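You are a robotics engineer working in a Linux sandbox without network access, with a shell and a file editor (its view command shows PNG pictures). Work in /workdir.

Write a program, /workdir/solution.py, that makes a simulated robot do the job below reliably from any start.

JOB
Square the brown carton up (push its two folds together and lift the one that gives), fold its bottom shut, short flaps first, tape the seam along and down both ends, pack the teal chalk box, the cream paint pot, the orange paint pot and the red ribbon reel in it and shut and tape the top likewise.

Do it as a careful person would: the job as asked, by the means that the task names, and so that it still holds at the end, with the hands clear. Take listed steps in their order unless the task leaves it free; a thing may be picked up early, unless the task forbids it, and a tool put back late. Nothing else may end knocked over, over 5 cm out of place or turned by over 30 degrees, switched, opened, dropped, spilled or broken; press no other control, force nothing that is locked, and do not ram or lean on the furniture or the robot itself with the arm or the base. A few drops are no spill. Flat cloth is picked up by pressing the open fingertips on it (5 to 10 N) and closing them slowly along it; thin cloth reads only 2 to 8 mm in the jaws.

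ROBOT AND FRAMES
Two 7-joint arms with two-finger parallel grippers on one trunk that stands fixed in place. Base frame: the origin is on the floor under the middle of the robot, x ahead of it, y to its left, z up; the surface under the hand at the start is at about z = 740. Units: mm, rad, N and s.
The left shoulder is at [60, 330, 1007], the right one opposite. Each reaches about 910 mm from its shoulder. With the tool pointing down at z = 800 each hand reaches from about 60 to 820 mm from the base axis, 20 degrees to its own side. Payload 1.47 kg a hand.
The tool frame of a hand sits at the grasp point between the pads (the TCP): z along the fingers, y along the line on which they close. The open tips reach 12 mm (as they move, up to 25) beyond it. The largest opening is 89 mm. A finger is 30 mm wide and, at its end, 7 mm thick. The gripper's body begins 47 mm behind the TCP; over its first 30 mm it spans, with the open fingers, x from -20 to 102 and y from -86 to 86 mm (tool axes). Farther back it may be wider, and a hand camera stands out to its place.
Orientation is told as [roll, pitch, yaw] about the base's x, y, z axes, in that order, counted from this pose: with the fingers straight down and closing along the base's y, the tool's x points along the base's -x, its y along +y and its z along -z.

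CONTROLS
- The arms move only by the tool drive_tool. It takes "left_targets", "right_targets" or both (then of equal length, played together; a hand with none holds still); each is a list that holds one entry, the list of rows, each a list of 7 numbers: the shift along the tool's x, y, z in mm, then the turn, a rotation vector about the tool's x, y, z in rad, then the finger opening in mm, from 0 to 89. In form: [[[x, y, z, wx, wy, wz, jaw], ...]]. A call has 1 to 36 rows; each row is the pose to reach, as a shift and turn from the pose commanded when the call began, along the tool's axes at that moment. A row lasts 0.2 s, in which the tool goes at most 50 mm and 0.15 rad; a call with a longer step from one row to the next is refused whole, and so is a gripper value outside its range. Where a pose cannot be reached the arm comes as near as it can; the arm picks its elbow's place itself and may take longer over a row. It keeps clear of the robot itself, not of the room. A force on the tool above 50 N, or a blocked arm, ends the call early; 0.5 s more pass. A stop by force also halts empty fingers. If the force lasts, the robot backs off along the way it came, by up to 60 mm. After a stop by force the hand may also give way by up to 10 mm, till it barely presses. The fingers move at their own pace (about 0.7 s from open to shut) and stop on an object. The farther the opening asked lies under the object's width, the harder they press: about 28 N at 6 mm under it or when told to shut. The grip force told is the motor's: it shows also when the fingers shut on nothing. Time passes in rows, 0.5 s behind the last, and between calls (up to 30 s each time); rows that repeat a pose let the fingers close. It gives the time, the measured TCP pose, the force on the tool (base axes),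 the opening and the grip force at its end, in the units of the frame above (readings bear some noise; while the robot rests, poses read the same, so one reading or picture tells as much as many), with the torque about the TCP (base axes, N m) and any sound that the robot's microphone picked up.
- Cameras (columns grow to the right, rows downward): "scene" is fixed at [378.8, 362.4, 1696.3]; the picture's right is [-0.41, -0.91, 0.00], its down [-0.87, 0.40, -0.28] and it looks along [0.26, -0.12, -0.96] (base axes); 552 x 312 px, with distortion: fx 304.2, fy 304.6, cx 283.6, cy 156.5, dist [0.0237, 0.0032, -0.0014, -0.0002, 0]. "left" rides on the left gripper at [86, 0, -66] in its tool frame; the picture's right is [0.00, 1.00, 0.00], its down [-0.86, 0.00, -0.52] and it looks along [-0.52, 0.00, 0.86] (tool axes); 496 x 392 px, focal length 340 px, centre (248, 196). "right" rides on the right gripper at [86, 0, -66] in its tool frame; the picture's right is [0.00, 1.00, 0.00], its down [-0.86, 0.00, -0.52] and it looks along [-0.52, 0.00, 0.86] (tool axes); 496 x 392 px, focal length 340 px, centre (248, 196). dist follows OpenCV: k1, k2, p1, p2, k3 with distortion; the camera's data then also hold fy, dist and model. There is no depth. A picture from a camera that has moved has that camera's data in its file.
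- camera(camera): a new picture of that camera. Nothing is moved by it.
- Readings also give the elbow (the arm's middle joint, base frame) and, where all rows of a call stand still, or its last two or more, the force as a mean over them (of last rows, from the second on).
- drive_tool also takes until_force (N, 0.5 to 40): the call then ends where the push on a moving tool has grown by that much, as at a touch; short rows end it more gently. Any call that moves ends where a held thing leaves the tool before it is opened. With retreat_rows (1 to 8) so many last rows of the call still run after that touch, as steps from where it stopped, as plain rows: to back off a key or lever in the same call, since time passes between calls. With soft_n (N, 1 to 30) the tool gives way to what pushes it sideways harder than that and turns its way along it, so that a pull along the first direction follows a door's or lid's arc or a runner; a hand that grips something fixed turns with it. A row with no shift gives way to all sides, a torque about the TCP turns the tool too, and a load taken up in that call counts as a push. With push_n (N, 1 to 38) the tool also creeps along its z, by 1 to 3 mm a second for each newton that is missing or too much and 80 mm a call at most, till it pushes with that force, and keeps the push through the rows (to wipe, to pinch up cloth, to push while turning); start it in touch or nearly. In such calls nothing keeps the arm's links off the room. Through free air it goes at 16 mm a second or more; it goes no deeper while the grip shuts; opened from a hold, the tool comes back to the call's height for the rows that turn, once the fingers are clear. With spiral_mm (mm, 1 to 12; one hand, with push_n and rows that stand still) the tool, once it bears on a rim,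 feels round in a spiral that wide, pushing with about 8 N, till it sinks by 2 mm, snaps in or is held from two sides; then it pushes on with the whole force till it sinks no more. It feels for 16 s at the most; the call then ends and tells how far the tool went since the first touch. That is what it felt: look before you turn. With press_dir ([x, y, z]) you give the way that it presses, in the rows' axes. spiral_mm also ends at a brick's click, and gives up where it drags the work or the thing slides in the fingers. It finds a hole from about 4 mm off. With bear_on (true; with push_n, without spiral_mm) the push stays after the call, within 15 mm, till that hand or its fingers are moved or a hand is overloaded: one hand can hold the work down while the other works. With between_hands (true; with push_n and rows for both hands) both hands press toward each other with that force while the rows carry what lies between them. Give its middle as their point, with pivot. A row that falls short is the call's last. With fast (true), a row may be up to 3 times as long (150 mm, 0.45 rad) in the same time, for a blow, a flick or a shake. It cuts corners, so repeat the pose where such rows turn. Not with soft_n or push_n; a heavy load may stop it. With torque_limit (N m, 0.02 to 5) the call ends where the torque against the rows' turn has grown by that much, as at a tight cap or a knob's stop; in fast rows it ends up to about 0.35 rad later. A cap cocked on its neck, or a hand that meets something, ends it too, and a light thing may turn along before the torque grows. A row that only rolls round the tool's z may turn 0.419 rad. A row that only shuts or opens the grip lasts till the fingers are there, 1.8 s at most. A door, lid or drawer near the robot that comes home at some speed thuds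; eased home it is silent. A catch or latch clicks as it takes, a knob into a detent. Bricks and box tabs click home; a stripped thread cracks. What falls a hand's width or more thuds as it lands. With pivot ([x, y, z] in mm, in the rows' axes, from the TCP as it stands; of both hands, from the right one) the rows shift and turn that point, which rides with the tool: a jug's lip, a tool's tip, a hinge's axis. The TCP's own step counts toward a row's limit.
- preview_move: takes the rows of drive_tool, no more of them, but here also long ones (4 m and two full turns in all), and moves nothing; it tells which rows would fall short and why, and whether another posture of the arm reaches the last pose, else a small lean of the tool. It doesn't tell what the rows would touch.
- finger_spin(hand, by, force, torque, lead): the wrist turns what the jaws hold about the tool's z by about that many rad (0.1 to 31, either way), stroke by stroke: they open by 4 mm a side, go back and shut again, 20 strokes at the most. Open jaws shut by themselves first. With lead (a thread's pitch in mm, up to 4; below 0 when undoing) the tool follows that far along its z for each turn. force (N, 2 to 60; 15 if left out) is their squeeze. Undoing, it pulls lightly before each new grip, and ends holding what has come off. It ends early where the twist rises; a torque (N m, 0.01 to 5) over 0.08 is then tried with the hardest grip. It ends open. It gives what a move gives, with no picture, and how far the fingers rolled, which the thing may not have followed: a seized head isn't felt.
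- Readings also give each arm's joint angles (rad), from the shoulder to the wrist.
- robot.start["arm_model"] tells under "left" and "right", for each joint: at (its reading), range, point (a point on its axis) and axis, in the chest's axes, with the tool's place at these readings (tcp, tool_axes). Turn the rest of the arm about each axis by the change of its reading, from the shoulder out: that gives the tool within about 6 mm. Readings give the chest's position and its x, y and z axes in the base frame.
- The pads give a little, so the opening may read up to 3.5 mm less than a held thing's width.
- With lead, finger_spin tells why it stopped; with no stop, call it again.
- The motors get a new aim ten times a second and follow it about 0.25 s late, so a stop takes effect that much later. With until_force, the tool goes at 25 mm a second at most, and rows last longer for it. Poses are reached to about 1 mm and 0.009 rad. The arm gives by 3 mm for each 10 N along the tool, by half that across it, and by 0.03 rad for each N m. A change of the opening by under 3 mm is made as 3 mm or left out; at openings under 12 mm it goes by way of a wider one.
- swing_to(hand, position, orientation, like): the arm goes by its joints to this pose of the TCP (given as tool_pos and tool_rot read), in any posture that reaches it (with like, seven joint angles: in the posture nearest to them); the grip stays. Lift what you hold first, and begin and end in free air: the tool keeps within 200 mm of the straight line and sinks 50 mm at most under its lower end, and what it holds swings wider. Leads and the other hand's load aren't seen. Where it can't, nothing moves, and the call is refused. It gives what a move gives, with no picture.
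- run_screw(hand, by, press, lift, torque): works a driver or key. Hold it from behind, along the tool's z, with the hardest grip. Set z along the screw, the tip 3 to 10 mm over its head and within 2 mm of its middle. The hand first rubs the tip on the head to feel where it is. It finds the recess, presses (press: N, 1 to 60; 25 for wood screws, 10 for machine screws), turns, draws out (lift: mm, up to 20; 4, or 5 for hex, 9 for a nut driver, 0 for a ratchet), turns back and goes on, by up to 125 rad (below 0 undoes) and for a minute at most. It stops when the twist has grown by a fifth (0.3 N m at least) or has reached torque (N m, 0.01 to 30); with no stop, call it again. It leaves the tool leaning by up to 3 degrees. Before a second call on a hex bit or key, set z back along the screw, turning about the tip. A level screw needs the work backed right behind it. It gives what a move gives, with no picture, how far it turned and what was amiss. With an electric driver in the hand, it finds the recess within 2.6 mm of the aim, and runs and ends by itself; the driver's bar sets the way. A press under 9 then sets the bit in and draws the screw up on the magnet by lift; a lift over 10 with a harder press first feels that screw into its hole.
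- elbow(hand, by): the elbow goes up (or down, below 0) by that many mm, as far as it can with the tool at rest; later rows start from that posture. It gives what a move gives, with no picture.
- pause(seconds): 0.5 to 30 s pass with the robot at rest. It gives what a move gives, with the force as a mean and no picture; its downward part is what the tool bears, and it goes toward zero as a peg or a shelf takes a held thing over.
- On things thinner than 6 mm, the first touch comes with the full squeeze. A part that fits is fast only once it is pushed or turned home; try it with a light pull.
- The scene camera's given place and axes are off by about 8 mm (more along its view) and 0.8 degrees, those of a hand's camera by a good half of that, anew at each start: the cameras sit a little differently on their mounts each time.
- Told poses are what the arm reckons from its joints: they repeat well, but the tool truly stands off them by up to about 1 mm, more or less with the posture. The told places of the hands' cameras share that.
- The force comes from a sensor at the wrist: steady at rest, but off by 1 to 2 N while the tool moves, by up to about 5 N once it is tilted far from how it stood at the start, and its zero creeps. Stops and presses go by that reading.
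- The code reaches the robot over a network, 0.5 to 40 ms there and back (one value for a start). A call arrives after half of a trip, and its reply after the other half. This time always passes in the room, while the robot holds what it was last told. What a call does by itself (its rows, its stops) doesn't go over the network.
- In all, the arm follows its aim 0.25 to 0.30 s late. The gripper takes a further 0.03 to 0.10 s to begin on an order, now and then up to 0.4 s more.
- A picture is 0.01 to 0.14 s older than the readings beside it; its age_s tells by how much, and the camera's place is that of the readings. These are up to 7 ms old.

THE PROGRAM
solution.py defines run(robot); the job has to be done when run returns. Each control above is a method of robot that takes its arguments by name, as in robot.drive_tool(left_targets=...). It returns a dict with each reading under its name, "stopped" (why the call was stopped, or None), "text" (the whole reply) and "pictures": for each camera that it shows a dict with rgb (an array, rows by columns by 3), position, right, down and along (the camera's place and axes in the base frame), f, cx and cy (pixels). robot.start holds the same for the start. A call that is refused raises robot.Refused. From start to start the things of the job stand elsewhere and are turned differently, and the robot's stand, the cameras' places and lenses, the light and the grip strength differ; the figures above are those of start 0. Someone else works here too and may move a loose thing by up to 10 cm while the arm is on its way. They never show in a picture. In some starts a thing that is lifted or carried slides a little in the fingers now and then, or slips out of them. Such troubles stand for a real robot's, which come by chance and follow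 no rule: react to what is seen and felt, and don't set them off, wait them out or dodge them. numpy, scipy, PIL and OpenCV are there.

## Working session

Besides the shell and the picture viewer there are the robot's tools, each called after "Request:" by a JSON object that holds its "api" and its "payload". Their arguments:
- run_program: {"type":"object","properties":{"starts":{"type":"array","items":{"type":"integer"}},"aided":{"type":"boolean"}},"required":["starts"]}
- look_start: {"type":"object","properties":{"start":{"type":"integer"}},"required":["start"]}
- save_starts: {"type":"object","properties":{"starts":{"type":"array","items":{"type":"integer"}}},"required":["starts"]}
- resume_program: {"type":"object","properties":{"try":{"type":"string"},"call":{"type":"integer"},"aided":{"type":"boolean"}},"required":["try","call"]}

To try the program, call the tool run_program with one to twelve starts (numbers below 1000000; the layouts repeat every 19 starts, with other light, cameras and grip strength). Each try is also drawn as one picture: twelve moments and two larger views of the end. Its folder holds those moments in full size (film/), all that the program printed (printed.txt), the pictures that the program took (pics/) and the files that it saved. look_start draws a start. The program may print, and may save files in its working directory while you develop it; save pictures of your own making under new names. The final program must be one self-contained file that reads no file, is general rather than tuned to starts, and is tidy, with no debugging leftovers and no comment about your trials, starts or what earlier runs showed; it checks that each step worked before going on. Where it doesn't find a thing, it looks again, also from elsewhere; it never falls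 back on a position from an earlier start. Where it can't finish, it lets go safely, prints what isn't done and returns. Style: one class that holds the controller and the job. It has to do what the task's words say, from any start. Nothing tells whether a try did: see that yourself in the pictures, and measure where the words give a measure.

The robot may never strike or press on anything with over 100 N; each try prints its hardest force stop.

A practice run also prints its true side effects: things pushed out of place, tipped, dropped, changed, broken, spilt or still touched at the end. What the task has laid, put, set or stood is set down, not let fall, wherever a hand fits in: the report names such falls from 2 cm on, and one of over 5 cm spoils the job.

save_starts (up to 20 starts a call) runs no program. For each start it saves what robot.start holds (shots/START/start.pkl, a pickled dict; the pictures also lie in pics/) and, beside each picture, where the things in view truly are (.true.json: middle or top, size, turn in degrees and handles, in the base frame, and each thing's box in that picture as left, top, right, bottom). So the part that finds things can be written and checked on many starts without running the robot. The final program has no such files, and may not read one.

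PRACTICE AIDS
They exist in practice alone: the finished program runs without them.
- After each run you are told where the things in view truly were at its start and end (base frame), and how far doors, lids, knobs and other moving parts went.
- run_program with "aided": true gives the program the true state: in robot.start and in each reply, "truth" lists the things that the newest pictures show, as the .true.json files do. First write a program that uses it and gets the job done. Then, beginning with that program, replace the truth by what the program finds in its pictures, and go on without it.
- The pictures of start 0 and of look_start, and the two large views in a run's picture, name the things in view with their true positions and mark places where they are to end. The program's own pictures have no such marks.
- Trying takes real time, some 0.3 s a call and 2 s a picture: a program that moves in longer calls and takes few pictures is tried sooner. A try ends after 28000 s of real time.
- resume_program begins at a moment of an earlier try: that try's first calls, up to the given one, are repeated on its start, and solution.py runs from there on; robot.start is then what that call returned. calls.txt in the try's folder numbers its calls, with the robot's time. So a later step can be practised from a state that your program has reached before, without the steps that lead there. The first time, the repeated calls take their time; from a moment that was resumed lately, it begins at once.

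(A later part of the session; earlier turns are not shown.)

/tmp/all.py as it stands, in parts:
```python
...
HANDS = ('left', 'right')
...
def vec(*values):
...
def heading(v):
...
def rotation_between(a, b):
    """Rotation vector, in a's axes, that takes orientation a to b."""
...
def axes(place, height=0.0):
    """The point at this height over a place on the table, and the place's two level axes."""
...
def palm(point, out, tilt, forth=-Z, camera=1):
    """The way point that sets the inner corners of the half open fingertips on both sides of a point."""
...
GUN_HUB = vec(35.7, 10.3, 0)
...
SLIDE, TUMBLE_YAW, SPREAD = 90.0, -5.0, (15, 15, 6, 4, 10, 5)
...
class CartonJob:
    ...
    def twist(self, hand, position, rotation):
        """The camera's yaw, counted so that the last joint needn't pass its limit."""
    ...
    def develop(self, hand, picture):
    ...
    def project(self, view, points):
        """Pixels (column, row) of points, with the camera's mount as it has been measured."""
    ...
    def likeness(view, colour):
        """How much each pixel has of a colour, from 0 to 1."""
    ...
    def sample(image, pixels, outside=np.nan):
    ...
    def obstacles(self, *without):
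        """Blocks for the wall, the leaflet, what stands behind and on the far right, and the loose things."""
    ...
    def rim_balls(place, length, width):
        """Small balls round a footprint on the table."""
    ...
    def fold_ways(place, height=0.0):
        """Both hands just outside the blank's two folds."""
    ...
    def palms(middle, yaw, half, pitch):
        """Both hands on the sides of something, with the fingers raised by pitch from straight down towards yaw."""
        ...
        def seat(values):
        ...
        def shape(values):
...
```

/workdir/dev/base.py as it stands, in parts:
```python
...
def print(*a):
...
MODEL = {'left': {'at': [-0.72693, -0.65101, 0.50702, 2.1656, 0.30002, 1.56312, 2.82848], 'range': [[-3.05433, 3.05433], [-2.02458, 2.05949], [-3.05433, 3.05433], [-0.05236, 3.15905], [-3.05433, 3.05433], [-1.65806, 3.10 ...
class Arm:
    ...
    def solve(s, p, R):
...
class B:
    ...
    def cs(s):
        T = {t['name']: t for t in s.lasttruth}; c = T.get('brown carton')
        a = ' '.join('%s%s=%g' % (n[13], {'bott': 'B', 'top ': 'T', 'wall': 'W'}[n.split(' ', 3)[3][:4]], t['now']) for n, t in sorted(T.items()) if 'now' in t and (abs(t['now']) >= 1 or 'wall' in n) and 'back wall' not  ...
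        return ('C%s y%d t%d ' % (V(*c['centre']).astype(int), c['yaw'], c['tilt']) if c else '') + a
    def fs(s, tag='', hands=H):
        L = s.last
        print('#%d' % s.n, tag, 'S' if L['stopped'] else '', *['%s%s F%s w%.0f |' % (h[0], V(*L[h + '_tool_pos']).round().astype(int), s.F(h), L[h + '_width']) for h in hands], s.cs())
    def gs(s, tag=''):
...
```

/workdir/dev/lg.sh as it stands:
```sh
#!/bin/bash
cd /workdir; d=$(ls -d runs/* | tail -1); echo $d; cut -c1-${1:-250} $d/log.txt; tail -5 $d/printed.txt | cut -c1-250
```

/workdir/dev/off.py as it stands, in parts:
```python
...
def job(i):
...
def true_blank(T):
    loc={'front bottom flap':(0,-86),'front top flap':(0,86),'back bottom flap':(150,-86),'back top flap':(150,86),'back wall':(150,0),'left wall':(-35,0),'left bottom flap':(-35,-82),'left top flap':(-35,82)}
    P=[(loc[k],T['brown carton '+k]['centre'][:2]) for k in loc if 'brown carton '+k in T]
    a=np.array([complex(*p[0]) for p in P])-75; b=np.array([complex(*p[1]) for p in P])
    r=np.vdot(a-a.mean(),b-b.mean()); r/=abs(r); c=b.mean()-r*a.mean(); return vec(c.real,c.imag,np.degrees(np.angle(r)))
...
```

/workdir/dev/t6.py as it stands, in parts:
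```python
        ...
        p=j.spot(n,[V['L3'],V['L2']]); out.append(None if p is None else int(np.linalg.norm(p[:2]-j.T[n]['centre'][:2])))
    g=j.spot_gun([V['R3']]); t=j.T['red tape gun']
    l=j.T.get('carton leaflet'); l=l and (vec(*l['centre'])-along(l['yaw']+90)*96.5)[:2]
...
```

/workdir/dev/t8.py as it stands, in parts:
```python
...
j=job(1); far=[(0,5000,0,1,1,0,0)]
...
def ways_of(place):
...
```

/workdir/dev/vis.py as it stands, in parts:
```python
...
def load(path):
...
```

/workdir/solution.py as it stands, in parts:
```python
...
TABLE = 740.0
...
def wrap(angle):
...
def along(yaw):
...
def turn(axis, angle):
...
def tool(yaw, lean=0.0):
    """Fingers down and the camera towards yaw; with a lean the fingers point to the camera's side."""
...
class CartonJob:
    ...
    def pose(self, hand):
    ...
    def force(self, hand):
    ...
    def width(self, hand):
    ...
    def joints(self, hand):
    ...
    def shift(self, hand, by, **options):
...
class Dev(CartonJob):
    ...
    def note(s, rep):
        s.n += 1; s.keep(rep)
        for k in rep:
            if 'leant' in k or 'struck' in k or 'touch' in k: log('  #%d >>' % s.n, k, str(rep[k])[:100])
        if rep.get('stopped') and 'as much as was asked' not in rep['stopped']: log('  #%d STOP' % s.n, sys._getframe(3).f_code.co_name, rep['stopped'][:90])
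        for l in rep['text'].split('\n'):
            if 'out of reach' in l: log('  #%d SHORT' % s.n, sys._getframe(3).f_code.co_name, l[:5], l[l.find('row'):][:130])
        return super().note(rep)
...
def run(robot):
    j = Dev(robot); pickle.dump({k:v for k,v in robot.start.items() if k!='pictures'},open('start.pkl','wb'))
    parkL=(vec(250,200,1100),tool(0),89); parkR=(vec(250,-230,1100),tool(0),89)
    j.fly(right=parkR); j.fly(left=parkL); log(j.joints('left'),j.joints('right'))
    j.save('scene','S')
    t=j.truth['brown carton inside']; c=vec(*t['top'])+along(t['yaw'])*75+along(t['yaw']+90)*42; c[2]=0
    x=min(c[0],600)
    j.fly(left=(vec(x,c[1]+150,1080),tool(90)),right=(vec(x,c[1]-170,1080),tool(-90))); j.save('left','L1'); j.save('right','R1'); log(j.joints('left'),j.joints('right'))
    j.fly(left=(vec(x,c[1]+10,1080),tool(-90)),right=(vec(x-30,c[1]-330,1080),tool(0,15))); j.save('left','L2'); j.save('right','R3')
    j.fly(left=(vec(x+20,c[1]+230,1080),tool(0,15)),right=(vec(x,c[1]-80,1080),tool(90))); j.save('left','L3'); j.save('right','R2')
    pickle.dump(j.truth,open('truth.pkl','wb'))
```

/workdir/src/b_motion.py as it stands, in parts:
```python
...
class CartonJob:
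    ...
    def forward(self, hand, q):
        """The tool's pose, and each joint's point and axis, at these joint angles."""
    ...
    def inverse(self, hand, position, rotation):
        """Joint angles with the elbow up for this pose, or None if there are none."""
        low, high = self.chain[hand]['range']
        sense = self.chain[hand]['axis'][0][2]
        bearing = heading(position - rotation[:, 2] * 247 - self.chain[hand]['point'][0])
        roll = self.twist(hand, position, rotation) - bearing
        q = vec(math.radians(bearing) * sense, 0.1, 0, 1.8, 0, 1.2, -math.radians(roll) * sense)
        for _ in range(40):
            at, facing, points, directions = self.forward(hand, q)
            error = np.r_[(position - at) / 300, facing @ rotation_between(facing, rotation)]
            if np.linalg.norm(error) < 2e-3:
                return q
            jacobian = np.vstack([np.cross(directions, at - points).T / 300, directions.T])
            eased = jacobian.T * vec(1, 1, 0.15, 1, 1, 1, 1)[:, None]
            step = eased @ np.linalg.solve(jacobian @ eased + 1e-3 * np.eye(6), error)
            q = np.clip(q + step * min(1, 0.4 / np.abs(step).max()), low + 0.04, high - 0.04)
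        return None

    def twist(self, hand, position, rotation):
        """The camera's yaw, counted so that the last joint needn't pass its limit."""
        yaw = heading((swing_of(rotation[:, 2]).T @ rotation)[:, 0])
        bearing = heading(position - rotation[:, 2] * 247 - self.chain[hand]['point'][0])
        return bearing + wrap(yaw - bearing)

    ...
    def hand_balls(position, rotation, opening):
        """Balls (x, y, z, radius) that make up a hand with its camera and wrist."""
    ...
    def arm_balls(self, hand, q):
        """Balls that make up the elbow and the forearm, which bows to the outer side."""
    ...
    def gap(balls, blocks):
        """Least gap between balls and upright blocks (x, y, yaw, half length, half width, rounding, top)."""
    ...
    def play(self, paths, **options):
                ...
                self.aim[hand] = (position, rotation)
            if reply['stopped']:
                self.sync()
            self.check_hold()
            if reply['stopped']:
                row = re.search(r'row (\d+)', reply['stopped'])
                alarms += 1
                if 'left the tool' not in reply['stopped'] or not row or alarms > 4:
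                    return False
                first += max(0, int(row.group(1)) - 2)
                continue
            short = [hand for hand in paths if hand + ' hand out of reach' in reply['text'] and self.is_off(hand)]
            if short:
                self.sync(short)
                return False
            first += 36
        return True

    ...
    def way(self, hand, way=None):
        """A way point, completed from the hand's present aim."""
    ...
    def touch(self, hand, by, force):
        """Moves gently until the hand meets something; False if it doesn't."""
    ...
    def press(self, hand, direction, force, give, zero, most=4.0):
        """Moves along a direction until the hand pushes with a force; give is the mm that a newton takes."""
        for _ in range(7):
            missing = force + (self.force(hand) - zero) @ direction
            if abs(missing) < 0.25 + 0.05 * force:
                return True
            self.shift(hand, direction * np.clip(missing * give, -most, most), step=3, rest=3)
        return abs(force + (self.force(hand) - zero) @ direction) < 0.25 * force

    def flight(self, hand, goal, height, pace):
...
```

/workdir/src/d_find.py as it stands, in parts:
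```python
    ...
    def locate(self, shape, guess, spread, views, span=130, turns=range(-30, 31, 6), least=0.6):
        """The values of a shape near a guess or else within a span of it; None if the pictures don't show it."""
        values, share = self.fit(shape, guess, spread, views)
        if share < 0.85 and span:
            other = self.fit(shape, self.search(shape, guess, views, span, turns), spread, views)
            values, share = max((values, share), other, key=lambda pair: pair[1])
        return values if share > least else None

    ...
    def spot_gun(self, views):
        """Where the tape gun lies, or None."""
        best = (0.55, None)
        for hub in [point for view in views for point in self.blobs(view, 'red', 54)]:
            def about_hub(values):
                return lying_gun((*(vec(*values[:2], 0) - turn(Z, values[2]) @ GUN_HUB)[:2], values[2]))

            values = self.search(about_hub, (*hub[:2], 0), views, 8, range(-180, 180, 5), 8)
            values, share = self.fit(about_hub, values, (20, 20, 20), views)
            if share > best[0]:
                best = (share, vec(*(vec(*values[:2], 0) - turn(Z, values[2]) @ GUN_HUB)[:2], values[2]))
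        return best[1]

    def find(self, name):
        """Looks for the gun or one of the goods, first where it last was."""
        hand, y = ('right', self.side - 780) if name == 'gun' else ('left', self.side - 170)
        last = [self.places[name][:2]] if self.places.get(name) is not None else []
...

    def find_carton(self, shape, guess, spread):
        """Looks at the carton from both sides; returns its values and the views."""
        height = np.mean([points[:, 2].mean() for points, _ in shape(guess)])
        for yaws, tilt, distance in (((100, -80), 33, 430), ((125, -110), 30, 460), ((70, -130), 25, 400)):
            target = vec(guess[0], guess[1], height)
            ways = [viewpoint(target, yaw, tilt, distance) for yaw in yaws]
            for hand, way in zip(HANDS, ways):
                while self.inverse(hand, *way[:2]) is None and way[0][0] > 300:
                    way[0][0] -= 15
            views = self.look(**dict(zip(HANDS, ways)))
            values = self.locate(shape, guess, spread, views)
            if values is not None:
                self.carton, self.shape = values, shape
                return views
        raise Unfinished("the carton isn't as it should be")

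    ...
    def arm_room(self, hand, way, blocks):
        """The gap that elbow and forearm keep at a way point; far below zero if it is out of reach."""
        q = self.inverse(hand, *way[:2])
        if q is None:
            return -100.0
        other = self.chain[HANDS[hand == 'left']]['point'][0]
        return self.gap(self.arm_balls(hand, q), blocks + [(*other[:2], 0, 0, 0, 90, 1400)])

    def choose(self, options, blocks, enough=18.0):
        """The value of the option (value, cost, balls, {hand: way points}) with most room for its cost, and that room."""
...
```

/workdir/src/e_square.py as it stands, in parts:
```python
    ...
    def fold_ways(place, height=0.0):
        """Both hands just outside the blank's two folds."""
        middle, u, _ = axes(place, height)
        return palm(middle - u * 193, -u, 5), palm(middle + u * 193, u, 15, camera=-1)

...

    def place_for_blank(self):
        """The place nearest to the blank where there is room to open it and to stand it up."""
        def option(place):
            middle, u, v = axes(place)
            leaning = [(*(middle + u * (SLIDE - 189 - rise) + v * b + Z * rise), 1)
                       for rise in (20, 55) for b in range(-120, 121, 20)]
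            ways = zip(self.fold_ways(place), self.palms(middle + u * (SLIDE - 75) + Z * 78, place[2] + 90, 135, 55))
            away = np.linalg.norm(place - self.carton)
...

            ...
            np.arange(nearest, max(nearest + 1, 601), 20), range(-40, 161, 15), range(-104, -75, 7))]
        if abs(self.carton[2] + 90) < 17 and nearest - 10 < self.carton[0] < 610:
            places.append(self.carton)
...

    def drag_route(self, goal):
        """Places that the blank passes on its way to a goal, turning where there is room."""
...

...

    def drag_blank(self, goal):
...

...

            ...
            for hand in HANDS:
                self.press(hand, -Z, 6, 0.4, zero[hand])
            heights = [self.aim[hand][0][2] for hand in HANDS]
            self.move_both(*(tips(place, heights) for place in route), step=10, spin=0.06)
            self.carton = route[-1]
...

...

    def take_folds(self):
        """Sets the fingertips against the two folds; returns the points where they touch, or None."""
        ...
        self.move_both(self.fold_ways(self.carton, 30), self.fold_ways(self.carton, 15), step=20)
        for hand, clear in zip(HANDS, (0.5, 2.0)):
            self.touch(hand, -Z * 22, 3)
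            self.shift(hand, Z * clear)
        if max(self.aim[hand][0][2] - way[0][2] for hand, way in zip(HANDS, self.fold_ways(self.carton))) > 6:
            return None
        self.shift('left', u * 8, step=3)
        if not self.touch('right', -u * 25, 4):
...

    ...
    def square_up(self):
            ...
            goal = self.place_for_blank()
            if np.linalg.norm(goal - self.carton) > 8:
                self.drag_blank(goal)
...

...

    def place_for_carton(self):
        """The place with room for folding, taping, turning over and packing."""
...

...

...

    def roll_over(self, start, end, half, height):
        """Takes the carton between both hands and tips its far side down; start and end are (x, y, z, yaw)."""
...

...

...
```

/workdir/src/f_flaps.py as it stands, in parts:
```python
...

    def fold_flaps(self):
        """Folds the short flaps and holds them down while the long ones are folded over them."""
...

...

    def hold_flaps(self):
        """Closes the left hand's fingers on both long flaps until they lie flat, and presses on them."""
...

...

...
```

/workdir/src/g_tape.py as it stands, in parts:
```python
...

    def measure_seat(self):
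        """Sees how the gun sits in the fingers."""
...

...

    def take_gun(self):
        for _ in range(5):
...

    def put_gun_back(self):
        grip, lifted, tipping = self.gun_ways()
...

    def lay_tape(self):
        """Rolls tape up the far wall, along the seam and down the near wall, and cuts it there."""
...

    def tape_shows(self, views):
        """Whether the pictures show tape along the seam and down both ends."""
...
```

```bash
cd /workdir && grep -A1 -E "beside|turned" runs/033_start1/log.txt | cut -c1-200; cd dev; cat > t9.py <<'E'
exec(open('t8.py').read().split('for yaw in')[0])
import base
np.set_printoptions(precision=2)
A=base.Arm(base.MODEL['right'])
for pl,k in (((500,50,-25),1),((550,50,-25),6),((550,50,-25),11),((550,50,-25),1)):
    w=ways_of(vec(*pl))['right'][k]; wr=w[0]-w[1][:,2]*247; b=heading(wr-vec(60,-330,0))
    print(pl,k,wr.round(),'bearing',round(b),'twist',round(j.twist('right',*w[:2])-b),A.solve(*w[:2]))
E
python3 t9.py
```

```text
#12 beside  l[522 174 872] F[ 0.9  0.8 -0.1] w60 | r[433 -59 871] F[ 0.4 -1.1  0.2] w60 | C[460 -18 864] y-21 t90 bB=90.3 fB=90.2 lB=90 lW=89.8 rB=90 rW=89.8
[0.5, 0.0, -0.4, 2.5, 2.0, 0.7, -0.6] [-0.8, -0.9, 1.8, 2.8, 0.1, -0.5, 2.9]
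--
#15 turned  l[538 141 931] F[ 0.5  7.1 -0.9] w60 | r[539 -61 931] F[-1.  -7.6 -0.5] w60 | C[532 -37 920] y-19 t90 bB=90.3 fB=90.2 lB=90 lW=89.8 rB=90 rW=89.8
[0.3, 0.6, -0.3, 1.4, 0.6, 1.7, 1.7] [-0.1, 0.7, 0.5, 1.4, 0.3, 1.6, 2.0]
--
#21 beside  l[520 165 861] F[ 0.8  1.2 -0.3] w60 | r[519 -85 861] F[ 0.3 -1.3 -0.1] w60 | C[531 -37 853] y90 t90 bB=90.3 fB=90.2 lW=89.8 rB=90 rW=89.8
[0.8, 0.0, -0.4, 2.5, 2.7, 0.5, -1.0] [-0.3, 0.6, 0.9, 2.6, 0.2, -1.0, 1.3]
--
#24 turned  l[510 141 886] F[ 0.6  6.7 -0.8] w60 | r[509 -61 885] F[ 0.5 -7.7 -0.5] w60 | C[502 -37 872] y180 t89 bB=90.3 fB=90.2 lW=89.8 rB=89.9 rW=89.8
[0.5, 0.6, -0.5, 1.6, 0.7, 1.6, 1.6] [-0.3, 0.7, 0.8, 1.6, 0.2, 1.4, 2.1]
(500, 50, -25) 1 [ 229.  -68. 1001.] bearing 57 twist -160 [array([ 1.13,  0.39,  0.01,  2.55,  1.2 , -0.94,  1.63]), array([ 0.82, -0.01,  0.  ,  2.58, -1.96,  0.69, -1.92]), array([-0.8 , -0.91,  1.77,  2.76,  0.17, -0.34,  2.92]), array([-0.73, -1.21,  1.86,  2.47,  2.08,  0.11,  1.3 ])]
(550, 50, -25) 6 [  95.   68. 1065.] bearing 85 twist -175 [array([ 1.54,  0.44,  0.05,  2.1 ,  1.45, -1.01,  1.36]), array([ 1.36,  0.05, -0.  ,  2.31, -1.73,  0.83, -1.99]), array([-0.37, -1.07,  1.67,  2.44,  0.47, -0.04,  2.83]), array([-0.59, -0.98,  1.82,  1.93,  2.74, -0.33,  0.48])]
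(550, 50, -25) 11 [ 108.   62. 1094.] bearing 83 twist -173 [array([ 1.52,  0.37,  0.04,  2.09,  1.48, -0.99,  1.27]), array([ 1.31, -0.02,  0.  ,  2.31, -1.7 ,  0.79, -2.08]), array([-0.36, -1.01,  1.58,  2.45,  0.37, -0.03,  2.83]), array([-0.59, -0.91,  1.77,  1.92,  2.74, -0.34,  0.39])]
(550, 50, -25) 1 [ 279.  -68. 1001.] bearing 50 twist -153 [array([ 1.  ,  0.44, -0.  ,  2.45,  1.09, -0.88,  1.58]), array([ 0.71,  0.09, -0.  ,  2.45, -2.05,  0.62, -1.92])]
```

```bash
cd /workdir && python3 - <<'E'
p='src/b_motion.py'; s=open(p).read()
a=s.index("        q = vec(math.radians(bearing) * sense, 0.1"); b=s.index("    def twist(")
s=s[:a]+'''        for wrist in (0, -1.6, 1.6):
            q = vec(math.radians(bearing) * sense, 0.1, 0, 1.8, wrist, 1.2, -math.radians(roll) * sense * (1 - abs(wrist) / 4))
            for _ in range(25):
                at, facing, points, directions = self.forward(hand, q)
                error = np.r_[(position - at) / 300, facing @ rotation_between(facing, rotation)]
                if np.linalg.norm(error) < 2e-3:
                    return q
                jacobian = np.vstack([np.cross(directions, at - points).T / 300, directions.T])
                eased = jacobian.T * vec(1, 1, 0.15, 1, 1, 1, 1)[:, None]
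                step = eased @ np.linalg.solve(jacobian @ eased + 1e-3 * np.eye(6), error)
                q = np.clip(q + step * min(1, 0.4 / np.abs(step).max()), low + 0.04, high - 0.04)
        return None

'''+s[b:]
open(p,'w').write(s)
E
cd dev; python3 t8.py | head -18; cat > t9.py <<'E'
from off import *
for i,pl in ((18,(520,140,-90)),(18,(590,120,-90)),(18,(515,112,-85)),(6,(505,140,-90)),(6,(577,130,-93))):
    j=job(i); r=pickle.load(open(f'/workdir/sv/{i}/room.pkl','rb'))
    j.front,j.side,j.leaflet,j.carton,j.places=r['front'],r['side'],r['leaflet'],vec(*r['blank']),r['places']
    B=j.obstacles(); place=vec(*pl); middle,u,v=axes(place)
    P={'rim':j.rim_balls(place,372,248),'lean':np.array([(*(middle + u * (SLIDE - 189 - rise) + v * b + Z * rise), 1) for rise in (20, 55) for b in range(-120, 121, 20)])}
    W=[*j.fold_ways(place),*j.palms(middle + u * (SLIDE - 75) + Z * 78, place[2] + 90, 135, 55)]
    for k,w in enumerate(W): P[k]=j.hand_balls(*w); P['a%d'%k]=j.arm_balls(HANDS[k%2],j.inverse(HANDS[k%2],*w[:2]))
    print(i,pl,{k:(round(j.gap(b,B)),int(np.argmin([j.gap(b,[x]) for x in B])),int(np.argmin([j.gap(x[None],B) for x in b]))) for k,b in P.items() if j.gap(b,B)<25})
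E
python3 t9.py; cd ..; python3 dev/pk.py 2 1.4 sv/18/v_R1.pkl sv/18/v_R3.pkl
```

```text
-25 450 0 [99, 99, 99, 99, 99, 99, 99, 99] [99, 99, 99, 99, 99, 99, 99, 99, 99, 99, 99, 99]
-25 450 50 [99, 99, 99, 99, 99, 99, 99, 99] [99, 99, 99, 99, 99, 99, 99, 99, 99, 99, 99, 99]
-25 450 100 [99, 99, 99, 99, 99, 99, 99, 99] [99, -100, 99, 99, 99, 99, 77, 71, 99, 99, 95, 89]
-25 500 0 [99, 99, 99, 99, 99, 99, 99, 99] [99, 99, 99, 99, 99, 99, 99, 99, 99, 99, 99, 99]
-25 500 50 [99, 99, 99, 99, 99, 99, 99, 99] [99, 99, 99, 99, 99, 99, 99, 99, 99, 99, 99, 99]
-25 500 100 [99, 99, 99, 99, 99, 99, 99, 99] [99, 99, 99, 99, 99, 99, 78, 74, 99, 99, 98, 94]
-25 550 0 [99, 99, 99, 99, 99, 99, 99, 99] [99, 99, 99, 99, 99, 99, 99, 99, 99, 99, -100, 99]
-25 550 50 [99, 99, 99, 99, 99, 99, 99, 99] [99, 99, 99, 99, 99, 99, -100, 99, 99, 99, -100, -100]
-25 550 100 [99, 99, 99, 99, 99, 99, 99, 99] [99, 99, 99, 99, 99, 99, -100, 99, 99, 99, -100, -100]
-35 450 0 [99, 99, 99, 99, 99, 99, 99, 99] [99, 99, 99, 99, 99, 99, 99, 98, 99, 99, 99, 99]
-35 450 50 [99, 99, 99, 99, 99, 99, 99, 99] [99, 99, 99, 99, 99, 99, 56, 54, 99, 99, 73, 71]
-35 450 100 [99, 99, 99, 99, 99, 99, 99, 99] [99, 99, 99, 99, 99, 99, 12, 10, 99, 99, 28, 26]
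-35 500 0 [99, 99, 99, 99, 99, 99, 99, 99] [99, -100, 99, 99, 99, 99, 99, 99, 99, 99, 99, 99]
-35 500 50 [99, 99, 99, 99, 99, 99, 99, 99] [99, -100, 99, 99, 99, 99, 61, 60, 99, 99, 79, 79]
-35 500 100 [99, 99, 99, 99, 99, 99, 99, 99] [99, -100, 99, 99, 99, 99, 19, 19, 99, 99, 35, 36]
-35 550 0 [99, 99, 99, 99, 99, 99, 99, 99] [99, 99, 99, 99, 99, 99, 99, 99, 99, 99, 99, 99]
-35 550 50 [99, 99, 99, 99, 99, 99, 99, 99] [99, -100, 99, 99, 99, 99, 78, 79, 99, 99, 96, 98]
-35 550 100 [99, 99, 99, 99, 99, 99, 99, 99] [99, -100, 99, 99, 99, 99, 41, 44, 99, 99, 56, 59]
18 (520, 140, -90) {'rim': (9, 9, 31), 0: (2, 9, 10), 1: (-2, 12, 14), 2: (22, 9, 10)}
18 (590, 120, -90) {'rim': (8, 12, 40), 'lean': (21, 3, 12), 0: (24, 8, 14), 1: (-23, 12, 9), 3: (-7, 12, 15)}
18 (515, 112, -85) {'rim': (0, 12, 42), 0: (7, 9, 9), 1: (-34, 12, 9), 3: (1, 12, 14)}
6 (505, 140, -90) {0: (6, 9, 14), 1: (1, 12, 15)}
6 (577, 130, -93) {'rim': (18, 12, 45), 0: (6, 9, 10), 1: (-22, 12, 14)}
```

View /workdir/pics/m.png

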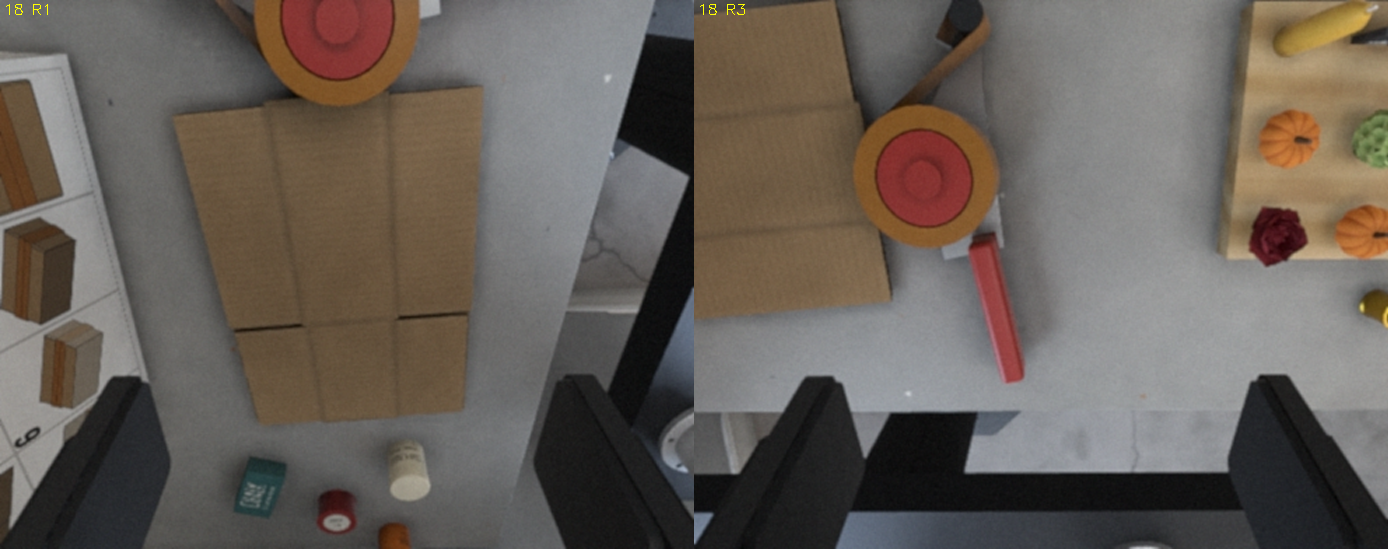

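```bash
cd /workdir && python3 - <<'E'
p='src/b_motion.py'; s=open(p).read()
s=s.replace('''        for wrist in (0, -1.6, 1.6):
            q = vec(math.radians(bearing) * sense, 0.1, 0, 1.8, wrist, 1.2, -math.radians(roll) * sense * (1 - abs(wrist) / 4))
''','''        if np.linalg.norm(position - rotation[:, 2] * 247 - self.chain[hand]['point'][0]) > 780:
            return None
        for wrist, last in ((0, -math.radians(roll) * sense), (-1.7, -2), (1.7, 2), (-1.7, 1), (1.7, -1)):
            q = vec(math.radians(bearing) * sense, 0.1, 0, 2, wrist, 1.0, last)
''')
open(p,'w').write(s)
E
cd dev; python3 t8.py | head -18 | grep -c -e -100; sed -i 's/for i,pl in .*/for i,pl in ((18,(540,155,-90)),(18,(560,155,-90)),(18,(560,150,-83)),(6,(565,155,-90)),(6,(505,150,-97))):/' t9.py; python3 t9.py; python3 t7.py
```

```text
0
18 (540, 155, -90) {'rim': (-6, 9, 30), 0: (7, 9, 10), 1: (-1, 12, 11), 2: (9, 9, 10)}
18 (560, 155, -90) {'rim': (-6, 9, 0), 0: (1, 8, 14), 1: (-1, 12, 11), 2: (19, 9, 10)}
18 (560, 150, -83) {'rim': (12, 9, 30), 0: (4, 9, 10), 1: (-6, 12, 10), 3: (14, 12, 15)}
6 (565, 155, -90) {'rim': (11, 9, 32), 0: (-17, 9, 9), 1: (-1, 12, 15)}
6 (505, 150, -97) {'rim': (14, 9, 33), 0: (-17, 9, 9), 1: (23, 12, 15)}
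0 [628.  63. -73.] [504.  35. -97.] [504.  35.] st [511.  45. -25.] [17, 18, 18, 18, 18, 18, -100] [69, -60, 0, 0] 0.3 0.3 0.2 0.5
1 [492.  -6. -95.] [ 420.   20. -104.] [420.  20.] st [455.  45. -25.] [17, 18, 17, 18, 18, 18, 18] [55, 0, 0, 20] 0.5 0.4 0.3 0.0
2 [ 504.  123. -115.] [520. 125. -90.] [460.  85.] st [440.  45. -25.] [18, 14, 18, 18, 18, 18, 14] [9, 0, -50, 40] 0.5 0.4 0.3 0.0
3 [ 507.   62. -166.] [520.  50. -90.] [480.  30.] st [500.  45. -25.] [18, 17, 18, -29, 18, 18, 18] [61, 0, -90, 50] 0.5 0.4 0.3 0.0
4 [ 451.  -17. -127.] [440.   5. -90.] [440.   5.] st [500.  45. -25.] [18, 18, 18, 18, 18, 18, 18] [-6, 0, -10, 0] 0.5 0.4 0.3 0.0
5 [520. 104. -85.] [520. 104. -85.] None st [513.  45. -25.] [16, 18, 18, 18, 18, 18] [-66, 0, 0, 80] 0.3 0.0 0.2 0.0
6 [577. 130. -93.] [505. 125. -97.] [505. 125.] st [497.  90. -25.] [3, 3, 18, -8, 18, 18, 18] [82, 0, 0, 0] 0.3 0.3 0.2 0.0
7 [629.  55. -65.] [595.  35. -90.] [595.  35.] st [547.  45. -25.] [18, 18, 18, 18, 18, 18, -19] [17, 0, -40, 50] 0.2 0.4 0.1 0.2
8 [ 560.  -14. -110.] [562. -10. -90.] [562. -10.] st [509.  45. -25.] [18, 18, 18, 13, 18, 18, 18] [40, 0, 0, 0] 0.3 0.4 0.2 0.0
9 [538.  54. -73.] [534.  80. -90.] [534.  80.] st [506.  45. -25.] [18, 18, 18, 18, 5, 18, 18] [-41, -80, 0, 0] 0.4 0.4 0.3 0.0
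10 [471.  52. -97.] [475.  35. -90.] [475.  35.] st [477.  45. -25.] [18, 18, 18, 18, 18, 18, 18] [45, 0, -30, 0] 0.4 0.3 0.3 0.0
11 [634.  75. -90.] [574.  50. -90.] [574.  50.] st [546.  45. -25.] [18, 18, 18, 2, 18, 18, -100] [44, -60, 110, 0] 0.2 0.3 0.1 0.7
12 [ 483.   12. -103.] [520.  50. -90.] [520.  30.] st [485.  45. -25.] [18, 18, 18, 18, 18, 18, 18] [47, -50, -20, 0] 0.5 0.4 0.2 0.0
13 [399.  20. -93.] [420. -10. -90.] [420. -10.] st [440.  45. -25.] [18, 18, 18, 18, 18, 18, 18] [-14, -30, -30, 0] 0.5 0.4 0.3 0.0
14 [438.   7. -58.] [420.  35. -97.] [440.  15.] st [440.  45. -25.] [18, 18, 18, 18, 9, 18, 18] [37, -80, -10, 0] 0.5 0.4 0.3 0.0
15 [ 530.  101. -109.] [520.  80. -90.] [520.  80.] st [515.  45. -25.] [18, 18, 18, 18, 18, 18, 17] [-73, -70, -20, 50] 0.5 0.4 0.3 0.0
16 [485.  74. -90.] [485.  74. -90.] None st [470.  45. -25.] [13, 18, -37, 18, 18, 2] [154, 0, -40, -90] 0.5 0.0 0.3 0.0
17 [620.  21. -91.] [ 584.   50. -104.] [624.  30.] st [511.  45. -25.] [18, 18, 18, 18, 18, 18, 18] [90, -120, -20, 0] 0.3 0.4 0.2 0.2
18 [515. 112. -85.] [520. 140. -90.] [520. 140.] st [440. 120. -25.] [-2, 9, 18, 18, 18, 12, 18] [72, 0, -70, 0] 0.5 0.4 0.3 0.0
```

```bash
cd /workdir && python3 - <<'E'
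p='src/e_square.py'; s=open(p).read()
s=s.replace("palm(middle - u * 193, -u, 5), palm(middle + u * 193, u, 15, camera=-1)","palm(middle - u * 190, -u, 5), palm(middle + u * 190, u, 15, camera=-1)")
s=s.replace("self.shift('left', u * 8, step=3)","self.shift('left', u * 5, step=3)")
a=s.index("        if abs(self.carton[2] + 90) < 17"); b=s.index("    def drag_route")
s=s[:a]+'''        fine = np.array(list(itertools.product(range(-12, 13, 6), range(-8, 9, 4), range(-4, 5, 2))))
        places = list(self.choose(map(option, places), self.obstacles())[0] + fine)
        if abs(self.carton[2] + 90) < 19 and nearest - 15 < self.carton[0] < 615:
            places.append(self.carton)
        return self.choose(map(option, places), self.obstacles())[0]

'''+s[b:]
s=s.replace("if np.linalg.norm(goal - self.carton) > 8:","if goal is not self.carton:")
open(p,'w').write(s)
p='src/d_find.py'; s=open(p).read()
s=s.replace('''            values, share = self.fit(about_hub, values, (20, 20, 20), views)
            if share > best[0]:
                best = (share, vec(*(vec(*values[:2], 0) - turn(Z, values[2]) @ GUN_HUB)[:2], values[2]))
''','''            values, share = self.fit(about_hub, values, (20, 20, 20), views)
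            origin = vec(*values[:2], 0) - turn(Z, values[2]) @ GUN_HUB
            handle = origin + np.array([(x, -17, TABLE + 42) for x in range(-110, -30, 10)]) @ turn(Z, values[2]).T
            red = max(np.mean(self.sample(self.likeness(view, 'red'), self.project(view, handle), 0) > 0.6)
                      for view in views)
            if share > best[0] and red > 0.6:
                best = (share, vec(*origin[:2], values[2]))
''')
s=s.replace('''        best = (0.55, None)
        for hub in''','''        best = (0.7, None)
        for hub in''')
open(p,'w').write(s)
E
cat > dev/hook.py <<'E'

import builtins, pickle, time, sys, traceback
np.set_printoptions(precision=1, suppress=True, linewidth=200)
def log(*a):
    with open('log.txt', 'a') as f: builtins.print(*a, file=f)
def caller():
    f = sys._getframe(2); out = []
    while f and len(out) < 2:
        n = f.f_code.co_name
        if n not in ('play', 'move', 'move_both', 'shift', 'note', 'fly', 'look', 'wrapped', 'touch', 'press', 'grip', '<listcomp>', '<genexpr>', 'roll'): out.append(n)
        f = f.f_back
    return '<'.join(out)
I = lambda v: np.round(v).astype(int)
class Dev(CartonJob):
    verbose = ()
    def __init__(s, robot):
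        s.n = 0; s.truth = {}; s.lt = []; s.np = 0
        s.keep(robot.start)
        super().__init__(robot)
    def keep(s, rep):
        s.lt = rep.get('truth') or []
        for t in s.lt: s.truth[t['name']] = t
    def note(s, rep):
        s.n += 1; s.keep(rep); who = caller()
        if rep.get('stopped') and 'as much as was asked' not in rep['stopped']: log('  #%d STOP' % s.n, who, rep['stopped'][:90])
        for l in rep['text'].split('\n'):
            if 'out of reach' in l: log('  #%d SHORT' % s.n, who, l[:5], l[l.find('row'):][:130])
        r = super().note(rep)
        big = max(np.linalg.norm(s.force(h)) for h in HANDS) > 32
        if big or any(v in who for v in s.verbose) or (rep.get('heard') and 'rip' not in rep['heard']):
            log('  #%d' % s.n, who[:12], 'S' if rep['stopped'] else '', *['%s%s F%s w%.0f' % (h[0], I(s.pose(h)[0]), s.force(h), s.width(h)) for h in HANDS], rep.get('heard') or '', s.cs())
        return r
    def cs(s):
        T = {t['name']: t for t in s.lt}; c = T.get('brown carton')
        a = ' '.join('%s%s=%.0f' % (n[13], {'bott': 'B', 'top ': 'T', 'wall': 'W'}[n.split(' ', 3)[3][:4]], t['now']) for n, t in sorted(T.items()) if 'now' in t and n.startswith('brown carton') and abs(t['now']) >= 1 and 'back wall' not in n and 'right wall' not in n)
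        return ('C%s y%d t%d ' % (I(c['centre']), c['yaw'], c['tilt']) if c else '') + a
    def view(s, hand):
        rep = s.robot.camera(camera=hand); s.n += 1; s.keep(rep); p = rep['pictures'][hand]
        pickle.dump((dict(p), s.lt, {k: v for k, v in s.now.items() if k.startswith(('left', 'right'))}, s.mount, s.grey), open('v_%03d%s.pkl' % (s.n, hand[0]), 'wb'))
        return s.develop(hand, p)
    def fit(s, shape, *a, **k):
        r = super().fit(shape, *a, **k); s.share = r[1]; return r
    def state(s):
        pickle.dump({k: (v.__name__ if k == 'shape' and v else v) for k, v in s.__dict__.items() if k not in ('robot', 'now', 'lt', 'truth')}, open('s_%03d.pkl' % s.n, 'wb'))
def spy(name, show):
    inner = getattr(CartonJob, name)
    def wrapped(s, *a, **k):
        try: r = inner(s, *a, **k)
        except Exception as e:
            if not getattr(e, 'told', 0): log('#%d' % s.n, name, 'RAISED', repr(e), s.cs()); e.told = 1
            raise
        log('#%d' % s.n, name, *show(s, r, *a)); s.state(); return r
    setattr(Dev, name, wrapped)
def thing(s, name):
    t = s.truth.get('red tape gun' if name == 'gun' else name)
    return (I(t['centre']), t.get('yaw'), t.get('tilt')) if t else None
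def err(s, name):
    t = s.truth.get('red tape gun' if name == 'gun' else name); p = s.places.get(name)
    return None if t is None or p is None else '%s%s' % (name[:3], I(np.r_[p[:2] - t['centre'][:2], wrap(2 * (p[2] - t['yaw'])) / 2 if name[:3] in ('gun', 'tea') else 0]))
def seat_truth(s):
    g = [t for t in s.lt if t['name'] == 'red tape gun']
    if not g: return None
    p, R = s.pose('right'); c = R.T @ (vec(*g[0]['centre']) - p); h = R.T @ (vec(*g[0]['handles'][0]) - p); d = c - h
    ga = math.degrees(math.atan2(d[2], d[0])); RG = tool(0, ga)
    return '%.1f %s' % (ga, (-RG @ c + vec(-93.8, -17, 0) - RG @ h) / 2)
spy('survey', lambda s, r: (s.carton, s.front, s.side, s.leaflet, *[err(s, n) for n in s.places]))
spy('find_carton', lambda s, r, *a: (s.shape.__name__, s.carton, '%.2f' % s.share, s.cs()))
spy('place_for_blank', lambda s, r: (r,))
spy('place_for_carton', lambda s, r: (r,))
spy('take_folds', lambda s, r: (r and (r[1] - r[0]) @ along(s.carton[2]), '%.2f' % s.share))
spy('roll_over', lambda s, r, *a: (r,))
spy('find', lambda s, r, n: (n, r, err(s, n)))
spy('take_gun', lambda s, r: (s.places['gun'], seat_truth(s)))
spy('measure_seat', lambda s, r: (s.seat[0], '%.1f' % math.degrees(math.atan2(s.seat[1][0, 2], -s.seat[1][2, 2])), '%.2f' % s.share, 'true', seat_truth(s)))
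spy('put_gun_back', lambda s, r: (thing(s, 'gun'),))
spy('tape_shows', lambda s, r, *a: (np.round(r, 2).tolist(),))
spy('pick', lambda s, r, n: (n, s.width('left'), I(s.joints('left') * 10)))
spy('put_in', lambda s, r, n: (n, thing(s, n), s.cs()))
for n in ('fold_flaps', 'hold_flaps', 'lay_tape'): spy(n, lambda s, r: (s.cs(),))
def restore(j, path):
    d = pickle.load(open(path, 'rb')); d['shape'] = globals().get(d['shape']); j.__dict__.update(d)
E
cat > dev/mkdev.sh <<'E'
#!/bin/bash
# mkdev.sh 'python body of run(robot)'
cd /workdir; for f in src/*.py; do cat $f; done > solution.py; cat dev/hook.py >> solution.py
python3 - "$1" <<'P' >> solution.py
import sys
print('def run(robot):'); print('    try:')
for l in sys.argv[1].split('\n'): print('        '+l)
print('    except Exception: log(traceback.format_exc()[-900:]); raise')
P
python3 -m py_compile solution.py
E
chmod +x dev/mkdev.sh; cd dev; python3 t7.py | grep -E "^(6|18|1|3) "; cd ..; dev/mkdev.sh "j=Dev(robot); j.verbose=('drag','roll_over','lay_tape','take_gun','fold_flaps','hold_flaps','put_gun','put_in'); j.work()"
```

```text
1 [492.  -6. -95.] [ 426.   24. -100.] [426.  24.] st [455.  45. -25.] [17, 18, 18, 17, 18, 18, 18, 18] [55, 0, 0, 20] 0.6 0.4 0.3 0.0
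3 [ 507.   62. -166.] [508.  50. -90.] [468.  10.] st [500.  45. -25.] [18, 18, 18, 18, -29, 18, 18, 18] [61, 0, -90, 50] 0.6 0.4 0.3 0.0
6 [577. 130. -93.] [493. 132. -92.] [533. 132.] st [497.  90. -25.] [2, 9, 18, 18, -8, 18, 18, 18] [82, 0, 0, 0] 0.4 0.2 0.2 0.0
18 [515. 112. -85.] [520. 140. -90.] [520. 140.] st [440. 120. -25.] [-1, -1, 9, 18, 18, 18, 12, 18] [72, 0, -70, 0] 0.6 0.4 0.3 0.0
```

Request:
{"api": "run_program", "payload": {"starts": [1], "aided": true}}

```text
start 1: the program ran to its end; ended at 253 s after 124 calls; force stops 0; side effects: none; picture: runs/050_start1/film.png
truly, at the start (base frame, mm): brown carton middle [499.0, 70.0, 742.0], turned -95.0 degrees; teal chalk box middle [579.0, 355.0, 752.0], turned 55.0 degrees; brown carton inside top [457.0, 73.0, 819.0], turned -95.0 degrees; cream paint pot middle [490.0, 285.0, 767.0], turned 79.0 degrees; orange paint pot middle [388.0, 333.0, 767.0], turned 154.0 degrees; red ribbon reel middle [592.0, 251.0, 755.0], turned 109.0 degrees; brown carton back wall middle [487.0, -80.0, 751.0], turned to 178.0 degrees (shut 90.0, open 0.0); brown carton back bottom flap middle [401.0, -73.0, 751.0], turned to 0.0 degrees (shut 90.0, open 0.0); brown carton back top flap middle [573.0, -87.0, 751.0], turned to 0.0 degrees (shut 90.0, open 0.0); brown carton front bottom flap middle [413.0, 76.0, 742.0], turned to -0.0 degrees (shut 90.0, open 0.0); brown carton left wall middle [502.0, 105.0, 748.0], turned to 2.0 degrees (shut 90.0, open 0.0); brown carton left bottom flap middle [420.0, 111.0, 748.0], turned to 0.0 degrees (shut 90.0, open 0.0); brown carton front top flap middle [585.0, 63.0, 742.0], turned to -0.0 degrees (shut 90.0, open 0.0); red tape gun middle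 [459.0, -300.0, 769.0], turned 14.0 degrees; brown carton left top flap middle [584.0, 98.0, 748.0], turned to 0.0 degrees (shut 90.0, open 0.0); carton leaflet middle [784.0, 4.0, 873.0], turned -85.0 degrees
truly, at the end (base frame, mm): brown carton middle [423.0, 100.0, 742.0], turned -91.0 degrees; teal chalk box middle [579.0, 355.0, 752.0], turned 55.0 degrees; brown carton inside top [381.0, 100.0, 818.0], turned -91.0 degrees; cream paint pot middle [490.0, 285.0, 767.0], turned 79.0 degrees; orange paint pot middle [388.0, 333.0, 767.0], turned 154.0 degrees; red ribbon reel middle [592.0, 251.0, 755.0], turned 109.0 degrees; brown carton left wall middle [424.0, 135.0, 748.0], turned to 2.0 degrees (shut 90.0, open 0.0); brown carton back wall middle [421.0, -50.0, 751.0], turned to 178.0 degrees (shut 90.0, open 0.0); brown carton left bottom flap middle [341.0, 136.0, 748.0], turned to 0.0 degrees (shut 90.0, open 0.0); brown carton back top flap middle [507.0, -52.0, 751.0], turned to 0.0 degrees (shut 90.0, open 0.0); brown carton front bottom flap middle [337.0, 101.0, 742.0], turned to 0.0 degrees (shut 90.0, open 0.0); brown carton left top flap middle [506.0, 133.0, 748.0], turned to 0.0 degrees (shut 90.0, open 0.0); brown carton back bottom flap middle [334.0, -49.0, 751.0], turned to 0.0 degrees (shut 90.0, open 0.0); brown carton right bottom flap middle [338.0, -84.0, 744.0], turned to -0.0 degrees (shut 90.0, open 0.0); red tape gun middle [459.0, -300.0, 769.0], turned 14.0 degrees; brown carton front top flap middle [510.0, 98.0, 742.0], turned to 0.0 degrees (shut 90.0, open 0.0)
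truly, parts that move: brown carton back wall turns from 90 (shut) to 0 (open) degrees: 178 at the start, 178 to 178 on the way, 178 at the end; brown carton back bottom flap turns from 90 (shut) to 0 (open) degrees: 0 at the start, 0 to 0 on the way, 0 at the end; brown carton back top flap turns from 90 (shut) to 0 (open) degrees: 0 at the start, 0 to 0 on the way, 0 at the end; brown carton front bottom flap turns from 90 (shut) to 0 (open) degrees: -0 at the start, -0 to -0 on the way, 0 at the end; brown carton left wall turns from 90 (shut) to 0 (open) degrees: 2 at the start, 2 to 2 on the way, 2 at the end; brown carton left bottom flap turns from 90 (shut) to 0 (open) degrees: 0 at the start, 0 to 0 on the way, 0 at the end; brown carton front top flap turns from 90 (shut) to 0 (open) degrees: -0 at the start, -0 to -0 on the way, 0 at the end; brown carton left top flap turns from 90 (shut) to 0 (open) degrees: 0 at the start, 0 to 0 on the way, 0 at the end
Stopped: the blank couldn't be opened. Not done: squaring the carton up, standing it up, creasing the short flaps, shutting the bottom, taping the bottom, turning it over, packing, shutting the top, taping the top.
```

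```bash
cd /workdir; dev/lg.sh 200
```

```text
runs/050_start1
#22 survey [492.3  -5.6 -94.5] 236.0 472.0 (692.0, 22.0, 6) tea[-1  0 -1] cre[-1 -1  0] ora[-1 -1  0] red[-1  0  0] gun[ 0 -1  0]
#22 place_for_blank [420.  24. -90.]
  #23 drag_blank<s  l[495  90 788] F[ 0.  -0.2  0. ] w0 r[ 488 -100  788] F[ 0.   0.2 -0.2] w0  C[499  70 742] y-95 t0 lW=2
  #24 drag_blank<s S l[495  89 775] F[0.2 0.2 0.7] w0 r[ 488 -100  788] F[ 0.1  0.3 -0.5] w0  C[499  70 742] y-95 t0 lW=2
  #25 drag_blank<s S l[495  89 775] F[0.  0.1 0.6] w0 r[ 489 -100  777] F[-0.4  0.3  0.4] w0  C[499  70 742] y-95 t0 lW=2
  #26 drag_blank<s  l[495  89 775] F[-1.4  0.8  4.1] w0 r[ 489 -100  777] F[-0.1  0.1  0.2] w0  C[499  70 742] y-95 t0 lW=2
  #27 drag_blank<s  l[495  89 775] F[-2.5  1.7  6.6] w0 r[ 488 -100  777] F[-0.2  0.3 -0.2] w0  C[499  70 742] y-95 t0 lW=2
  #28 drag_blank<s  l[495  89 775] F[-2.4  1.7  6.7] w0 r[ 488 -100  777] F[-0.1  0.3  0. ] w0  C[499  70 742] y-95 t0 lW=2
  #29 drag_blank<s  l[495  89 775] F[-1.5  1.4  4.7] w0 r[ 489 -100  777] F[-0.3  0.  -0.2] w0  C[499  69 742] y-95 t0 lW=2
  #30 drag_blank<s  l[496  89 775] F[-2.3  1.9  6.8] w0 r[ 488 -100  777] F[-0.2  0.1 -0.2] w0  C[499  69 742] y-95 t0 lW=2
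  #31 drag_blank<s  l[496  89 775] F[-2.4  1.7  6.6] w0 r[ 488 -100  777] F[-0.1  0.3  0. ] w0  C[499  69 742] y-95 t0 lW=2
  #32 drag_blank<s  l[496  89 775] F[-1.8  1.1  4.9] w0 r[ 489 -100  777] F[-0.2  0.2  0. ] w0  C[499  69 742] y-95 t0 lW=2
  #33 drag_blank<s  l[496  89 775] F[-1.5  1.   4.8] w0 r[ 489 -100  777] F[-1.6 -0.6  3.6] w0  C[499  69 742] y-95 t0 lW=2
  #34 drag_blank<s  l[496  89 775] F[-1.3  1.1  4.3] w0 r[ 489 -100  777] F[-2.5 -1.3  6. ] w0  C[499  69 742] y-95 t0 lW=2
  #35 drag_blank<s  l[418 119 775] F[0.4 0.7 3.8] w0 r[423 -70 777] F[-2.5 -0.4  6.4] w0  C[423 100 742] y-91 t0 lW=2
  #36 rise<drag_bl  l[416 119 812] F[-0.1  0.  -0.2] w0 r[423 -71 814] F[ 0.2 -0.4  0. ] w0  C[423 100 742] y-91 t0 lW=2
#39 find_carton flat_blank [421.7  24.2 -91.3] 0.97 C[423 100 742] y-91 t0 lW=2
#39 place_for_blank [421.7  24.2 -91.3]
#47 take_folds None 0.84
#51 find_carton flat_blank [421.5  24.2 -91.2] 0.97 C[423 100 742] y-91 t0 lW=2
#51 place_for_blank [421.5  24.2 -91.2]
#59 take_folds None 0.76
#63 find_carton flat_blank [421.8  24.3 -91.2] 0.97 C[423 100 742] y-91 t0 lW=2
#63 place_for_blank [421.8  24.3 -91.2]
#71 take_folds None 0.79
#75 find_carton flat_blank [421.7  24.2 -91.2] 0.99 C[423 100 742] y-91 t0 lW=2
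#75 place_for_blank [421.7  24.2 -91.2]
#83 take_folds None 0.76
#87 find_carton flat_blank [421.8  24.3 -91.2] 0.97 C[423 100 742] y-91 t0 lW=2
#87 place_for_blank [421.8  24.3 -91.2]
#95 take_folds None 0.76
#99 find_carton flat_blank [421.9  24.  -91.2] 0.96 C[423 100 742] y-91 t0 lW=2
#99 place_for_blank [421.9  24.  -91.2]
#107 take_folds None 0.79
#111 find_carton flat_blank [421.7  24.3 -91.3] 0.95 C[423 100 742] y-91 t0 lW=2
#111 place_for_blank [421.7  24.3 -91.3]
#119 take_folds None 0.72
#123 find_carton flat_blank [421.9  24.  -91.3] 0.95 C[423 100 742] y-91 t0 lW=2
Stopped: the blank couldn't be opened. Not done: squaring the carton up, standing it up, creasing the short flaps, shutting the bottom, taping the bottom, turning it over, packing, shutting the top, taping the top.
```

```bash
cd /workdir && python3 - <<'E'
p='src/e_square.py'; s=open(p).read()
s=s.replace('''        for hand, clear in zip(HANDS, (0.5, 2.0)):
            self.touch(hand, -Z * 22, 3)
            self.shift(hand, Z * clear)
        if max(self.aim[hand][0][2] - way[0][2] for hand, way in zip(HANDS, self.fold_ways(self.carton))) > 6:
            return None
''','''        for hand, way, corner, clear in zip(HANDS, self.fold_ways(self.carton), (3.3, 9.8), (0.5, 2.0)):
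            if not self.touch(hand, -Z * 22, 3) or self.aim[hand][0][2] > way[0][2] + corner + 4:
                return None
            self.shift(hand, Z * clear)
''')
s=s.replace("self.press(hand, -Z, 6, 0.4, zero[hand])","self.press(hand, -Z, 6.5, 0.25, zero[hand])")
open(p,'w').write(s)
p='src/b_motion.py'; s=open(p).read()
s=s.replace('''            if abs(missing) < 0.25 + 0.05 * force:
                return True
''','''            if abs(missing) < 1.5:
                return True
''').replace("        return abs(force + (self.force(hand) - zero) @ direction) < 0.25 * force\n","        return False\n")
open(p,'w').write(s)
E
dev/mkdev.sh "j=Dev(robot); j.verbose=('open_blank','roll_over','lay_tape','take_gun','fold_flaps','hold_flaps','put_gun','put_in'); j.work()"
```

```text
(no output)
```

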